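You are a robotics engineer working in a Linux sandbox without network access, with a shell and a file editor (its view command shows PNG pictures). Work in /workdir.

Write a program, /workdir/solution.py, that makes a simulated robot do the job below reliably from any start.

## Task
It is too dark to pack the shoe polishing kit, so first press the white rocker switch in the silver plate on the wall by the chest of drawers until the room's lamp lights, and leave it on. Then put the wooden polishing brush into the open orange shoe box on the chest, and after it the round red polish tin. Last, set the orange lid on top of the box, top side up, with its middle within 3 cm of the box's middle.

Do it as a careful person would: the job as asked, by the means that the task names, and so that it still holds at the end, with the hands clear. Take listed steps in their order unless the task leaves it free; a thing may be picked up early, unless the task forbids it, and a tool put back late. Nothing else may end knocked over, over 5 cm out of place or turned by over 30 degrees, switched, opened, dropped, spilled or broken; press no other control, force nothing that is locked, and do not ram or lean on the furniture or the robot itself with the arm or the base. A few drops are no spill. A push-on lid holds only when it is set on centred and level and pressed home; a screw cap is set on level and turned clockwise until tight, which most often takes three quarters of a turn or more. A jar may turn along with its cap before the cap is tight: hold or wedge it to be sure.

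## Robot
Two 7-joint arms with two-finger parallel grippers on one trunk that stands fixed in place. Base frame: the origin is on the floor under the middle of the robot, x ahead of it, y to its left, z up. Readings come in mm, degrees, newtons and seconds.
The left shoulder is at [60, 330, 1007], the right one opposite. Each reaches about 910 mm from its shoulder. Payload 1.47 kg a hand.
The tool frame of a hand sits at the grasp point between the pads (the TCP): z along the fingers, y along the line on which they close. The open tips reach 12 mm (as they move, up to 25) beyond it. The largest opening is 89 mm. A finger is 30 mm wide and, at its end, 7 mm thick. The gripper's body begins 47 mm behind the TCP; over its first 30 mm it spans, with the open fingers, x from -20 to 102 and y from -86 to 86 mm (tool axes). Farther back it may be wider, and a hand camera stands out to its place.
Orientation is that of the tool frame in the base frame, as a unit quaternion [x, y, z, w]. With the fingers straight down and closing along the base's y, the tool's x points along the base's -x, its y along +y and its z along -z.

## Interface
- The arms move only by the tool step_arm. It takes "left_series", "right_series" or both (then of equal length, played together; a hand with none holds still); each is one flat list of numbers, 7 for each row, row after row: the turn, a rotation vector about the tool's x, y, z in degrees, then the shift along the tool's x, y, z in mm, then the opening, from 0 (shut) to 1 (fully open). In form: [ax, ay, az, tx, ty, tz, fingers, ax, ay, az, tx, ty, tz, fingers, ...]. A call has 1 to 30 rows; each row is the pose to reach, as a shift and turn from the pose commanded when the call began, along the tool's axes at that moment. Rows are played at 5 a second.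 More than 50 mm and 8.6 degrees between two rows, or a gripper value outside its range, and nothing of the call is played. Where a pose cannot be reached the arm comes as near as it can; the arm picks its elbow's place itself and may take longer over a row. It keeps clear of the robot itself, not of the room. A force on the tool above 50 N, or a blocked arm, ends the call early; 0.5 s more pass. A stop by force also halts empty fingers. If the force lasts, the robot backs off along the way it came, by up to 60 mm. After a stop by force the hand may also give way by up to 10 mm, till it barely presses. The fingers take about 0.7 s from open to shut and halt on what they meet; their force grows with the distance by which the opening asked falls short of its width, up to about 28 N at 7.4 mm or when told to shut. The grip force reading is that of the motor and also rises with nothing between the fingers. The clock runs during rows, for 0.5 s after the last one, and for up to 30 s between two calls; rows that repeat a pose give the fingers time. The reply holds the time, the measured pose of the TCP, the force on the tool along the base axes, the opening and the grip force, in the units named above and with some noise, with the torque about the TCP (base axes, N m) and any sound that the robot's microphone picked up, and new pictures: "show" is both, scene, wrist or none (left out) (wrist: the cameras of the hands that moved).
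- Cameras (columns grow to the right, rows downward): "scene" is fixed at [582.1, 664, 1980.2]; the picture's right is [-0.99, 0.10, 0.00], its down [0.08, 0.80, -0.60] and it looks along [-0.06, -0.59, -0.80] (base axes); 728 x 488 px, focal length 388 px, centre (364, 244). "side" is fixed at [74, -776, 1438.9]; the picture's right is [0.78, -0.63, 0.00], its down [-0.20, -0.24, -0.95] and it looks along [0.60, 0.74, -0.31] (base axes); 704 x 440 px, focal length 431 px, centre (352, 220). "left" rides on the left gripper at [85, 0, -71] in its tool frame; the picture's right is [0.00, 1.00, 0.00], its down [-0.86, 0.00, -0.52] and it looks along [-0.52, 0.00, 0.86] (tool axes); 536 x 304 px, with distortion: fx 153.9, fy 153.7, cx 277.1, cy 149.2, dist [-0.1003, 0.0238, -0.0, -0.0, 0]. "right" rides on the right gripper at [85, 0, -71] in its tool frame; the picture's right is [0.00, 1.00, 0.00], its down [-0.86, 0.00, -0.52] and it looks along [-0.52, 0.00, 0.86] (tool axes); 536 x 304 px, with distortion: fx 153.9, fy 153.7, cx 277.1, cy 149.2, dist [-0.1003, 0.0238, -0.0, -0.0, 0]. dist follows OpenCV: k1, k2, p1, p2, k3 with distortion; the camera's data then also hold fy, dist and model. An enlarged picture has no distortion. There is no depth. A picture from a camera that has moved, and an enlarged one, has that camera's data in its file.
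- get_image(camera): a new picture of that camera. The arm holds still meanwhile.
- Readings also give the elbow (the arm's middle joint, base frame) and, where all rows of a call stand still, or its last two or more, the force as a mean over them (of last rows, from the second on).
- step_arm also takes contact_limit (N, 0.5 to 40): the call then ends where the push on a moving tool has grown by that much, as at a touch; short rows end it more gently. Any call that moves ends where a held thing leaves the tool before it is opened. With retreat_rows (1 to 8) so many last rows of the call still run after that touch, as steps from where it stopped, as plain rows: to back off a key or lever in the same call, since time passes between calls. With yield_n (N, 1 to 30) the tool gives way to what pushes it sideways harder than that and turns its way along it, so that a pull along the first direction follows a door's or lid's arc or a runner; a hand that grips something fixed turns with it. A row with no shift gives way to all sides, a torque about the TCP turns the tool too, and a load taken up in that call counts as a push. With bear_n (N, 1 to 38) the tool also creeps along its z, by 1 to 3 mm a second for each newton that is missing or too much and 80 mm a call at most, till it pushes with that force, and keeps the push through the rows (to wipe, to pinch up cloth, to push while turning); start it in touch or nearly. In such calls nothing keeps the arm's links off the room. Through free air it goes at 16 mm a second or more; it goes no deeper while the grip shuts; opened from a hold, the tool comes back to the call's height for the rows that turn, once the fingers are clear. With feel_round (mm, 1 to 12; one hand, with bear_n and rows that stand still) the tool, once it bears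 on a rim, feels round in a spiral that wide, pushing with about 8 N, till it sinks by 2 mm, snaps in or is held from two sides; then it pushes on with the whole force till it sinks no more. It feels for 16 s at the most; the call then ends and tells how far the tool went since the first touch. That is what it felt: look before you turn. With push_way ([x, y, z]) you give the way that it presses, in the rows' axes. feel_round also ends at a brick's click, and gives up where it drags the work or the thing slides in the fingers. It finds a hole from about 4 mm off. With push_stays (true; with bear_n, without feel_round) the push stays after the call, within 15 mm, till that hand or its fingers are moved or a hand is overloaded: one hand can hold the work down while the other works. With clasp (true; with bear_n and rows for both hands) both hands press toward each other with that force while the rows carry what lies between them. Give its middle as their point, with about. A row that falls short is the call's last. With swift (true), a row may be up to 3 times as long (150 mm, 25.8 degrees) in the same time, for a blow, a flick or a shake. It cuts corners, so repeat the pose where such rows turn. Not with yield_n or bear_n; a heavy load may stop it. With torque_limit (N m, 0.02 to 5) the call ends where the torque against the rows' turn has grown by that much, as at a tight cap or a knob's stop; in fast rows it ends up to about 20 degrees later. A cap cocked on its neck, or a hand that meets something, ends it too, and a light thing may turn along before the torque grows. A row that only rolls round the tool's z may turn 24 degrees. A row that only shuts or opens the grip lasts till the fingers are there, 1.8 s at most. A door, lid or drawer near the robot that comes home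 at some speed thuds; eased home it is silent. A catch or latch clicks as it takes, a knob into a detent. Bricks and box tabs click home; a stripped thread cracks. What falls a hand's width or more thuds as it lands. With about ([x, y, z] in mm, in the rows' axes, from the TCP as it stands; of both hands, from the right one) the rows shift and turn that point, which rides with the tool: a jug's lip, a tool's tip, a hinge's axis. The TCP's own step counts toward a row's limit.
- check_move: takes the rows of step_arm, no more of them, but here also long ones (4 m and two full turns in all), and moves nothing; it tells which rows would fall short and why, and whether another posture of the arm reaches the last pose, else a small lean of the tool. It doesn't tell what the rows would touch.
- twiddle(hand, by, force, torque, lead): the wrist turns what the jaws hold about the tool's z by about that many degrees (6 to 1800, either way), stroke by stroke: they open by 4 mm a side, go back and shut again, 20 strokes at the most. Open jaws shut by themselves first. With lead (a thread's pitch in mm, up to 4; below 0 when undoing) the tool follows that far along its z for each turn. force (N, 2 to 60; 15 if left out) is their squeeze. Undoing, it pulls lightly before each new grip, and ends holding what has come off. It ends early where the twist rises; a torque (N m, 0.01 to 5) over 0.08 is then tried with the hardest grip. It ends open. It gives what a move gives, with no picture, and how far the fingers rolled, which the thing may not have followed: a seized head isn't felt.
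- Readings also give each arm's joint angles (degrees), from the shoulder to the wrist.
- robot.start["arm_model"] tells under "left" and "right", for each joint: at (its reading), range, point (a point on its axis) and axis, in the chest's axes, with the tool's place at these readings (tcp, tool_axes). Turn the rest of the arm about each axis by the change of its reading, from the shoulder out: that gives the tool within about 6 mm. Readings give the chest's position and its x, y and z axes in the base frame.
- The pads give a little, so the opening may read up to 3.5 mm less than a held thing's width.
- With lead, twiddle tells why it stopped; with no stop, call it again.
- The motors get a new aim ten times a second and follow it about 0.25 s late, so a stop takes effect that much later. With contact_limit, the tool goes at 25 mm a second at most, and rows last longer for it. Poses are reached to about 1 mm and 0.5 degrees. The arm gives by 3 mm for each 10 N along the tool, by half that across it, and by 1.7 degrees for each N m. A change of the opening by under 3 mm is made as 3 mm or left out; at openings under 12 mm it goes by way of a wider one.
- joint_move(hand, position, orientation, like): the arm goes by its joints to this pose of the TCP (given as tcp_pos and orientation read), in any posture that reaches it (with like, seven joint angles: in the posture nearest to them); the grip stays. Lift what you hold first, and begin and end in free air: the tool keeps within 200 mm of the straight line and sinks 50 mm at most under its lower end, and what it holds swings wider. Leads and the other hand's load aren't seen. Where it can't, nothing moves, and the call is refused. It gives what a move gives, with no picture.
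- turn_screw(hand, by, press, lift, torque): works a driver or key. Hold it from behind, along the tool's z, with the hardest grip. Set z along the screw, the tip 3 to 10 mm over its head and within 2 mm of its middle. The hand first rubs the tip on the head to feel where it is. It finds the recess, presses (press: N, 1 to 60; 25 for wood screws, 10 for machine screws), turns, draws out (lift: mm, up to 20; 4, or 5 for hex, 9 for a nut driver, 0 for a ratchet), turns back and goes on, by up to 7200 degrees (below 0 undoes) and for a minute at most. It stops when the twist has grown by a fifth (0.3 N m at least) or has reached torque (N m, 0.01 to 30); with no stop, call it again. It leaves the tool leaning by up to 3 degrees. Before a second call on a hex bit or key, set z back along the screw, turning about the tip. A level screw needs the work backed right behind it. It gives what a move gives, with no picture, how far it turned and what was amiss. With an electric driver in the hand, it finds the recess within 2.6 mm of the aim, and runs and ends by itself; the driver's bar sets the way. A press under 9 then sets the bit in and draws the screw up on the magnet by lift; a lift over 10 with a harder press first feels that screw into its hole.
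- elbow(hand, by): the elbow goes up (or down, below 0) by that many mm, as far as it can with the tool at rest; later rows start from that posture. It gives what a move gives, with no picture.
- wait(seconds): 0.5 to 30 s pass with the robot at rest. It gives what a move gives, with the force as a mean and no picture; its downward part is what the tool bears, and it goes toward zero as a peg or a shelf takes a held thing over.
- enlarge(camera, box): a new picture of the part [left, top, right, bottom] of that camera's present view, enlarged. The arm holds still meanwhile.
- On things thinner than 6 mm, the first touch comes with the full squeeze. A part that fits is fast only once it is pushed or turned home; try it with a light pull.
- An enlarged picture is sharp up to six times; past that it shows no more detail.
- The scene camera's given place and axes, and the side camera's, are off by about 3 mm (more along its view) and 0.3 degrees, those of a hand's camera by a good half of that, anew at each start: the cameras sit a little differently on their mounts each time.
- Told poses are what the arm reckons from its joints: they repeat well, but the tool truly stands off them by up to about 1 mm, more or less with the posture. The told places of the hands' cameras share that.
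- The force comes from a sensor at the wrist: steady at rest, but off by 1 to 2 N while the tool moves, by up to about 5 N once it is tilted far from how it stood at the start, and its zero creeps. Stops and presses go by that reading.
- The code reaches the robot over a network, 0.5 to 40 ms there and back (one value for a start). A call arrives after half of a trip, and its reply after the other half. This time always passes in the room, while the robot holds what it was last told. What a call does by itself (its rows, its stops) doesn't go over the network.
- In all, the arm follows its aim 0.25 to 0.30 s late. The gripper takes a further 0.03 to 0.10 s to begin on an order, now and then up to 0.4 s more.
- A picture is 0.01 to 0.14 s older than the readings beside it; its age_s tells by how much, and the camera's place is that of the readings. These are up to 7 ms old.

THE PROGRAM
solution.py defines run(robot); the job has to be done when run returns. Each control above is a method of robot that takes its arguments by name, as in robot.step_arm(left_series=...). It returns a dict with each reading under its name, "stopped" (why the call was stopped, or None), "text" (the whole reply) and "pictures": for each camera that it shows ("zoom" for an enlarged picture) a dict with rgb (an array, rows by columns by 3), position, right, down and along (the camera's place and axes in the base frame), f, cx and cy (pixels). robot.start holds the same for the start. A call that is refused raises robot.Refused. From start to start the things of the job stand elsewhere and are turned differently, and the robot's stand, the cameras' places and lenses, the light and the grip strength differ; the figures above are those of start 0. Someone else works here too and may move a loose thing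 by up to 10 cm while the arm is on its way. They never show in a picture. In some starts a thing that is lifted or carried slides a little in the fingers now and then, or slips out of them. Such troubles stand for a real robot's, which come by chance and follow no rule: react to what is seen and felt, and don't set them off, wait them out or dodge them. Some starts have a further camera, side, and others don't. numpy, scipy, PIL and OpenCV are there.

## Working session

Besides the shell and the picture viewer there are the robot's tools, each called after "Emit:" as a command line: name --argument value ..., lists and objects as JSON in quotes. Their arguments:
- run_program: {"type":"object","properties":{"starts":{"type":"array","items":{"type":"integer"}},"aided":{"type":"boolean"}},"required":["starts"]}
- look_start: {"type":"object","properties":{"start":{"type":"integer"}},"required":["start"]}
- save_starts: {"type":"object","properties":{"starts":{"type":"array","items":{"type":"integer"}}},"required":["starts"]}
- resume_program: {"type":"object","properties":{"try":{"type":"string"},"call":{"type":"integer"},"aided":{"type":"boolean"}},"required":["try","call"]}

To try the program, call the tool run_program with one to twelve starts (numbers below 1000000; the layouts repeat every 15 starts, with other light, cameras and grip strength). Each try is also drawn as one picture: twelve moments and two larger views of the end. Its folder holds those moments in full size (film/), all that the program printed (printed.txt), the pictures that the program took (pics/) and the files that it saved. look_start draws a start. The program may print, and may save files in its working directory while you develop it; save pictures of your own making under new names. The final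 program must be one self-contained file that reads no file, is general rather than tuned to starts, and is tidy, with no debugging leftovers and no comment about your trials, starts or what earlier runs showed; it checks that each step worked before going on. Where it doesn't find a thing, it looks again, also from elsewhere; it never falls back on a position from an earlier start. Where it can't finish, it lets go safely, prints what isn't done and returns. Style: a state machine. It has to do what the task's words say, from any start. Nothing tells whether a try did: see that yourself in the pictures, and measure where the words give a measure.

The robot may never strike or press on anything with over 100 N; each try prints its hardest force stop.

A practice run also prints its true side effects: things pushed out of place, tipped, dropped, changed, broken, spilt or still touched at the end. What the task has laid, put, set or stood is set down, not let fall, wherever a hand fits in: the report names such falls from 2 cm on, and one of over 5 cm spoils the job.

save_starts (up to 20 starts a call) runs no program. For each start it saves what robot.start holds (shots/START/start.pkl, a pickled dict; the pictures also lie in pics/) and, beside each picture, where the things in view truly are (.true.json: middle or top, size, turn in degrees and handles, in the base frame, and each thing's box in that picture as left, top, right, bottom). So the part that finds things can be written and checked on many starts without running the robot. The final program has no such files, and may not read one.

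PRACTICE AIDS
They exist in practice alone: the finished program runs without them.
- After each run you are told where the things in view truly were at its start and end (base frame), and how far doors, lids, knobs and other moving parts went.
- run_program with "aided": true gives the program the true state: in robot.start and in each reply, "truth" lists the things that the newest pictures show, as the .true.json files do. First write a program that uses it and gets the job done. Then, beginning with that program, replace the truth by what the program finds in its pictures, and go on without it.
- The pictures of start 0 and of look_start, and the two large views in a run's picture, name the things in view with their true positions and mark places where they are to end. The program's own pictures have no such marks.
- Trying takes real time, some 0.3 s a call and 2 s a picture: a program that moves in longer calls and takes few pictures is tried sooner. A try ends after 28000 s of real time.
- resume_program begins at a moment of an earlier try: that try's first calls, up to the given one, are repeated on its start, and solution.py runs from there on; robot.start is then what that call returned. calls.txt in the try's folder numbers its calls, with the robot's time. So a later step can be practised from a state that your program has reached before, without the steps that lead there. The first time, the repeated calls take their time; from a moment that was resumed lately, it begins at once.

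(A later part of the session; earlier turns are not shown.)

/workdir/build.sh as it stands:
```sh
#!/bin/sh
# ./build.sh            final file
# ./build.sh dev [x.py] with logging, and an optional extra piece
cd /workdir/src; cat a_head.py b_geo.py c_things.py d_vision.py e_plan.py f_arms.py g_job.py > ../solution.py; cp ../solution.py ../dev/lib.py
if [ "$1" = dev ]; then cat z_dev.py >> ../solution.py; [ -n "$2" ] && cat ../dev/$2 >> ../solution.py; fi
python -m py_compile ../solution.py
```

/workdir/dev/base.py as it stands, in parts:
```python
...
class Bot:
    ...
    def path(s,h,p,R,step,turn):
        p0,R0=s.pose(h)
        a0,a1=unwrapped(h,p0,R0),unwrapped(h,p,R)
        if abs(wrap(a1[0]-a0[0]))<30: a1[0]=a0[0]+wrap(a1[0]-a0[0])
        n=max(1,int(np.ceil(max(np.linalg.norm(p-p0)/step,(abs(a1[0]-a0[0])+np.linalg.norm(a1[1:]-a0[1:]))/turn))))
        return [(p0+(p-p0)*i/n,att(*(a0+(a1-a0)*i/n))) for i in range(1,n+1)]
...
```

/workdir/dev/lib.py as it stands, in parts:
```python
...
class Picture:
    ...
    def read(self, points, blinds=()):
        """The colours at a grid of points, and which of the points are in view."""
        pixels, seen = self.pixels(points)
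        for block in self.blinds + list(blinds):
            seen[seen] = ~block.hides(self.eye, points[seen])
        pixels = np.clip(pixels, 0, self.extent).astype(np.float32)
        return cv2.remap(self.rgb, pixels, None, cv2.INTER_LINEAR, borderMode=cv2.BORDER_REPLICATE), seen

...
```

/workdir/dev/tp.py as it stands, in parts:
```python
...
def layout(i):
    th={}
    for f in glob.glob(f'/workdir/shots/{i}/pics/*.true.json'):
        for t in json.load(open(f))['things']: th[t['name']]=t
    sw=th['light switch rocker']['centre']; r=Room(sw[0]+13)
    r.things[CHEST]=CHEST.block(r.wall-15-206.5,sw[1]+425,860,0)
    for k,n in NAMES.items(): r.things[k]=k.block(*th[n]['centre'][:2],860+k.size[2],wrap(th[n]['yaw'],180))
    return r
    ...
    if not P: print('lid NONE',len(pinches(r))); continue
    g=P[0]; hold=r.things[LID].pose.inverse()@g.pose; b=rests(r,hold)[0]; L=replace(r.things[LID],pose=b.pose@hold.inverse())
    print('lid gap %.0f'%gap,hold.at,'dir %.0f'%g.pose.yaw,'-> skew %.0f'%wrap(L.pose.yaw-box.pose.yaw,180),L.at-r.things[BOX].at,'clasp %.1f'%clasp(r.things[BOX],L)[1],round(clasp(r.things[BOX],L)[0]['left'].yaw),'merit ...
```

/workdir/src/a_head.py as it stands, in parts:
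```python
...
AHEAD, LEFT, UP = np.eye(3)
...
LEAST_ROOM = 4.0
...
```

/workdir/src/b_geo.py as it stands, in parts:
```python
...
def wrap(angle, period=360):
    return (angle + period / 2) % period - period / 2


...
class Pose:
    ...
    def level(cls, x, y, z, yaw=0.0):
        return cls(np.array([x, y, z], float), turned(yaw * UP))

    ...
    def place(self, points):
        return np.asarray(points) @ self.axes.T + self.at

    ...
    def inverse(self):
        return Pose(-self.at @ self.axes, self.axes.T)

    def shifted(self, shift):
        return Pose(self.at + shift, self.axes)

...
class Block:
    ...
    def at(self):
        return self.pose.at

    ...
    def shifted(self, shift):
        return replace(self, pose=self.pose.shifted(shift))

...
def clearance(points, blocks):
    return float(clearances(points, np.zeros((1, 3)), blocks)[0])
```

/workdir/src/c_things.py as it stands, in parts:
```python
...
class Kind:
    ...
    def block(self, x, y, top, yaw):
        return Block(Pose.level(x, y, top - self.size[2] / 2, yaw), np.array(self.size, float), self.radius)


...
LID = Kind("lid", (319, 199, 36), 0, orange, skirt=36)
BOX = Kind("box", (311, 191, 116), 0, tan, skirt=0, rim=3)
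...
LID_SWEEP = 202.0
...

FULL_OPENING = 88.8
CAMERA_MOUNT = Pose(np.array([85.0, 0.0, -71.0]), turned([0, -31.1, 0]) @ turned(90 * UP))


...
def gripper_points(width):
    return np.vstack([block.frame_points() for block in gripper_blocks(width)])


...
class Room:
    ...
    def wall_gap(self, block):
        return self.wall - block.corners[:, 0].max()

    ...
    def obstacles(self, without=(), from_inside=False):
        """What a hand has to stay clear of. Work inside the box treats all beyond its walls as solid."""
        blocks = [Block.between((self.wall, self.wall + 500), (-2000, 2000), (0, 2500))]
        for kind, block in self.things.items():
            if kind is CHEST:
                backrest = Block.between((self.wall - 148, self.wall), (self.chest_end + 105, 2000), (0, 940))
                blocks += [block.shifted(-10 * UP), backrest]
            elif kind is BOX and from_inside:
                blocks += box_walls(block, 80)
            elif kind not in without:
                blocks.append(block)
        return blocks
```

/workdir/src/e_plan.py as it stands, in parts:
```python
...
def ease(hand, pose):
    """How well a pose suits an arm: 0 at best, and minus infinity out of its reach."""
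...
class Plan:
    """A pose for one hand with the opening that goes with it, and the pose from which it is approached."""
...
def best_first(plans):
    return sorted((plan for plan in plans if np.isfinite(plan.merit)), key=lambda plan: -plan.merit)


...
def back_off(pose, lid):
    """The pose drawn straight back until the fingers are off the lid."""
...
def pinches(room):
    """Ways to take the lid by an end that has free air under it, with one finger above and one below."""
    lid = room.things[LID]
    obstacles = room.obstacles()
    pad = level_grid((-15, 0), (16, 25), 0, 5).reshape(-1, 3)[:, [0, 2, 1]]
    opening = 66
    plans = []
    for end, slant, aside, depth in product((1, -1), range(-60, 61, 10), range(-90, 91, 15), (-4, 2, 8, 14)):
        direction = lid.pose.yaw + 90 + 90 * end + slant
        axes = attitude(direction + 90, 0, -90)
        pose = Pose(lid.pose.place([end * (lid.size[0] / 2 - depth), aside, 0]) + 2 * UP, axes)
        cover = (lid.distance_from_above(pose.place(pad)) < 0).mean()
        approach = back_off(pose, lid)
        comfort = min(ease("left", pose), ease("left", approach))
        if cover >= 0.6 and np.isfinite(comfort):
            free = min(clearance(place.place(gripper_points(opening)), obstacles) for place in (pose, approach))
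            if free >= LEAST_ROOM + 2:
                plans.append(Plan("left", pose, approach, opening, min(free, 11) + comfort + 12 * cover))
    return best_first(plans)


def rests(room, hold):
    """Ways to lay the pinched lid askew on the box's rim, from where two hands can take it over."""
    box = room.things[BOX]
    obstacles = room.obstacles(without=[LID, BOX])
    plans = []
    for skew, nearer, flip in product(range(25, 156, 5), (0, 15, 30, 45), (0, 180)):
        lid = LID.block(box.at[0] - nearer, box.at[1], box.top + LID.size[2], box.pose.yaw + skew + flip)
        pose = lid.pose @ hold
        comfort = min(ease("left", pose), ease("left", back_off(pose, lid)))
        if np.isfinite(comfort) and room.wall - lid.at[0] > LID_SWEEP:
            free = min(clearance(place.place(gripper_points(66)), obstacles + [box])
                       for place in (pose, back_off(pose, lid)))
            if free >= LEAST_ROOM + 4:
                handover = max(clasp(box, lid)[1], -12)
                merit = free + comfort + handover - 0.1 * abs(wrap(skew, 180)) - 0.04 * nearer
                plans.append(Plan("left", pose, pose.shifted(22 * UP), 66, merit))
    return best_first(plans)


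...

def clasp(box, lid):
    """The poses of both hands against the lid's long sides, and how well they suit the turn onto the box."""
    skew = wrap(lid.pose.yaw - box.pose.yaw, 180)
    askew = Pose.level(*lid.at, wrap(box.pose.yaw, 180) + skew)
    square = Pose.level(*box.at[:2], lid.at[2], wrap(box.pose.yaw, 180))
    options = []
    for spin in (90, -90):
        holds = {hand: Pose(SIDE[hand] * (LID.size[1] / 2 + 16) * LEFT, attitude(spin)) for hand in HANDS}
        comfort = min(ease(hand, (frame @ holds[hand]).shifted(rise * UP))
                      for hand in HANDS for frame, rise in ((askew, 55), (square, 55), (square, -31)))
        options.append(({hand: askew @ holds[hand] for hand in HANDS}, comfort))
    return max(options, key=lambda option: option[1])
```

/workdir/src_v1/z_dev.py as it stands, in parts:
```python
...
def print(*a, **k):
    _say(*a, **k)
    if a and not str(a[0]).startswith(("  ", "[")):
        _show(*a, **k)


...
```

```bash
cd /workdir && python - <<'EOF'
p='src/c_things.py'; s=open(p).read()
s=s.replace("(0, 940))","(0, 925))")
open(p,'w').write(s)
p='src/e_plan.py'; s=open(p).read()
a=s.index('def rests'); b=s.index('def clasp(')
s=s[:a]+'''def askew_places(room):
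    """Places for the lid askew on the box's rim, the best for two hands to take it over coming first."""
    box = room.things[BOX]
    places = []
    for skew, nearer in product(range(25, 156, 5), (0, 15, 30, 45)):
        lid = LID.block(box.at[0] - nearer, box.at[1], box.top + LID.size[2], box.pose.yaw + skew)
        if room.wall - lid.at[0] > LID_SWEEP:
            places.append((lid, clasp(box, lid)[1] - 0.1 * abs(wrap(skew, 180)) - 0.04 * nearer))
    return sorted((place for place in places if np.isfinite(place[1])), key=lambda place: -place[1])


def rests(room, hold, places):
    """Ways to lay the pinched lid at the places, with the hand coming from the left."""
    obstacles = room.obstacles(without=[LID])
    points = gripper_points(PINCH_OPENING)
    plans = []
    for (lid, merit), flip in product(places, (0, 180)):
        pose = lid.pose @ Pose.level(0, 0, 0, flip) @ hold
        if pose.axes[1, 2] < 0 and len(plans) < 8:
            away = back_off(pose, lid)
            free = min(clearance(pose.place(points), obstacles), clearance(away.place(points), obstacles))
            if free >= LEAST_ROOM + 4:
                comfort = min(ease("left", pose), ease("left", away))
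                plans.append(Plan("left", pose, pose.shifted(22 * UP), PINCH_OPENING, free + comfort + merit))
    return best_first(plans)


def lid_plans(room):
    """Pinches, ranked together with the best rest on the box that each allows."""
    places = askew_places(room)
    plans, tried = [], set()
    for pinch in pinches(room):
        hold = room.things[LID].pose.inverse() @ pinch.pose
        manner = round(hold.yaw), round(hold.at[1])
        if manner not in tried:
            tried.add(manner)
            plans += [replace(pinch, merit=pinch.merit + rest.merit) for rest in rests(room, hold, places)[:1]]
    return best_first(plans)


'''+s[b:]
s=s.replace("    opening = 66\n    plans = []\n    for end","    points = gripper_points(PINCH_OPENING)\n    plans = []\n    for end")
s=s.replace('''            free = min(clearance(place.place(gripper_points(opening)), obstacles) for place in (pose, approach))
            if free >= LEAST_ROOM + 2:
                plans.append(Plan("left", pose, approach, opening, min(free, 11) + comfort + 12 * cover))''','''            free = min(clearance(pose.place(points), obstacles), clearance(approach.place(points), obstacles))
            if free >= LEAST_ROOM + 2:
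                plans.append(Plan("left", pose, approach, PINCH_OPENING, min(free, 11) + comfort + 12 * cover))''')
open(p,'w').write(s)
p='src/c_things.py'; s=open(p).read()
s=s.replace("FULL_OPENING = 88.8\n","FULL_OPENING = 88.8\nPINCH_OPENING = 66\n")
open(p,'w').write(s)
EOF
sed -i 's/b=rests(r,hold)\[0\]/b=rests(r,hold,askew_places(r))[0]/' dev/tp.py; ./build.sh; python dev/tp.py | grep -E "==|lid" | paste - -; cat > /tmp/t.py <<'EOF'
import sys; sys.path.insert(0,'dev')
from tp import *
for i in (2,3):
    r=layout(i); box=r.things[BOX]; gap=r.wall_gap(box)
    if gap<20: r.things[BOX]=box.shifted((gap-26)*AHEAD)
    print([(round(l.pose.yaw),round(l.at[0]),round(m,1)) for l,m in askew_places(r)])
EOF
python /tmp/t.py
```

```text
== 0	lid gap 22 [-158.  -90.    2.] dir 60 -> skew 30 [-45.   0.  76.] clasp -3.4 -60 merit 25.4 5.7 0.8s
== 1	lid gap 59 [-158.  -75.    2.] dir 50 -> skew 25 [ 0. -0. 76.] clasp -1.1 -52 merit 31.0 10.3 1.1s
== 2	lid NONE 48
== 3	lid NONE 77
== 4	lid gap 108 [-158.  -75.    2.] dir 50 -> skew 30 [ 0. -0. 76.] clasp -2.4 -60 merit 29.1 8.3 2.1s
== 5	lid gap 48 [-158.  -90.    2.] dir 50 -> skew 40 [ 0. -0. 76.] clasp -2.1 -53 merit 28.2 7.8 1.5s
== 6	lid gap 30 [-158.  -90.    2.] dir 60 -> skew 30 [-45.   0.  76.] clasp -2.7 -60 merit 26.2 6.4 0.8s
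== 7	lid gap 120 [-158.  -75.    2.] dir 50 -> skew 25 [ 0. -0. 76.] clasp -2.0 -65 merit 30.0 9.2 2.5s
== 8	lid gap 122 [-158.  -75.    2.] dir 50 -> skew 30 [ 0. -0. 76.] clasp -2.5 -60 merit 29.0 8.2 2.3s
== 9	lid gap 34 [-158.  -90.    2.] dir 60 -> skew 30 [-45.   0.  76.] clasp -4.5 -60 merit 24.4 4.5 0.9s
== 10	lid gap 8 [-158.  -90.    2.] dir 60 -> skew 30 [-45.   0.  76.] clasp -3.7 -60 merit 25.1 5.3 0.9s
== 11	lid gap 26 [-158.  -75.    2.] dir 50 -> skew 35 [-45.  -0.  76.] clasp -2.2 -55 merit 27.0 6.2 1.0s
== 12	lid gap 96 [-158.  -75.    2.] dir 50 -> skew 30 [-0. -0. 76.] clasp -2.1 -60 merit 29.4 8.6 2.4s
== 13	lid gap -0 [-158.  -60.    2.] dir 50 -> skew 40 [-30.  -0.  76.] clasp -2.5 -50 merit 26.9 6.1 1.0s
== 14	lid gap 57 [-158.  -45.    2.] dir 50 -> skew 50 [ 0. -0. 76.] clasp -3.2 -51 merit 26.5 5.7 1.2s
[(155, 588, np.float64(-6.9)), (150, 588, np.float64(-7.4)), (155, 572, np.float64(-7.5)), (145, 588, np.float64(-7.9)), (150, 572, np.float64(-8.0)), (140, 588, np.float64(-8.4)), (25, 572, np.float64(-8.4)), (145, 572, np.float64(-8.5)), (140, 572, np.float64(-9.0)), (135, 588, np.float64(-9.0)), (135, 572, np.float64(-9.5)), (130, 572, np.float64(-10.0)), (130, 588, np.float64(-10.2)), (125, 572, np.float64(-10.7)), (120, 572, np.float64(-11.8))]
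[(154, 586, np.float64(-6.8)), (149, 586, np.float64(-7.3)), (154, 571, np.float64(-7.4)), (144, 586, np.float64(-7.8)), (149, 571, np.float64(-7.9)), (139, 586, np.float64(-8.3)), (24, 571, np.float64(-8.4)), (144, 571, np.float64(-8.4)), (134, 586, np.float64(-8.8)), (139, 571, np.float64(-8.9)), (134, 571, np.float64(-9.4)), (129, 571, np.float64(-9.9)), (129, 586, np.float64(-10.0)), (124, 571, np.float64(-10.5)), (119, 571, np.float64(-11.6))]
```

```bash
cd /workdir && python - <<'EOF'
p='src/e_plan.py'; s=open(p).read()
s=s.replace("product(range(25, 156, 5), (0, 15, 30, 45))","product(range(25, 156, 5), range(0, 76, 15))")
s=s.replace("((askew, 55), (square, 55), (square, -31))","((askew, 25), (square, 25), (square, -31))")
open(p,'w').write(s)
EOF
./build.sh; python dev/tp.py | grep -E "==|lid" | paste - -
```

```text
== 0	lid gap 22 [-158.  -75.    2.] dir 50 -> skew 30 [-75.  -0.  76.] clasp -1.5 -60 merit 27.2 6.3 1.0s
== 1	lid gap 59 [-158.  -75.    2.] dir 50 -> skew 25 [ 0. -0. 76.] clasp -1.1 -52 merit 31.0 10.3 1.2s
== 2	lid gap 12 [-158.  -75.    2.] dir 50 -> skew 30 [-75.  -0.  76.] clasp -3.2 -60 merit 25.4 4.6 1.1s
== 3	lid gap 7 [-158.  -60.    2.] dir 50 -> skew 35 [-60.  -0.  76.] clasp -3.4 -56 merit 25.3 4.4 1.3s
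== 4	lid gap 108 [-158.  -75.    2.] dir 50 -> skew 30 [ 0. -0. 76.] clasp -2.4 -60 merit 29.1 8.3 2.2s
== 5	lid gap 48 [-158.  -90.    2.] dir 50 -> skew 40 [ 0. -0. 76.] clasp -2.1 -53 merit 28.2 7.8 1.8s
== 6	lid gap 30 [-158.  -90.    2.] dir 50 -> skew 30 [-60.  -0.  76.] clasp -1.5 -60 merit 27.4 6.8 1.2s
== 7	lid gap 120 [-158.  -75.    2.] dir 50 -> skew 25 [ 0. -0. 76.] clasp -2.0 -65 merit 30.0 9.2 2.7s
== 8	lid gap 122 [-158.  -75.    2.] dir 50 -> skew 30 [ 0. -0. 76.] clasp -2.5 -60 merit 29.0 8.2 2.4s
== 9	lid gap 34 [-158.  -90.    2.] dir 50 -> skew 30 [-60.  -0.  76.] clasp -2.6 -60 merit 26.2 5.7 1.3s
== 10	lid gap 8 [-158.  -90.    2.] dir 60 -> skew 30 [-45.   0.  76.] clasp -2.7 -60 merit 26.2 6.3 1.0s
== 11	lid gap 26 [-158.  -75.    2.] dir 50 -> skew 35 [-45.  -0.  76.] clasp -2.2 -55 merit 27.0 6.2 1.3s
== 12	lid gap 96 [-158.  -75.    2.] dir 50 -> skew 30 [-0. -0. 76.] clasp -2.1 -60 merit 29.4 8.6 2.2s
== 13	lid gap -0 [-158.  -60.    2.] dir 50 -> skew 40 [-30.  -0.  76.] clasp -2.5 -50 merit 26.9 6.1 1.0s
== 14	lid gap 57 [-158.  -45.    2.] dir 50 -> skew 50 [ 0. -0. 76.] clasp -3.2 -51 merit 26.5 5.7 1.3s
```

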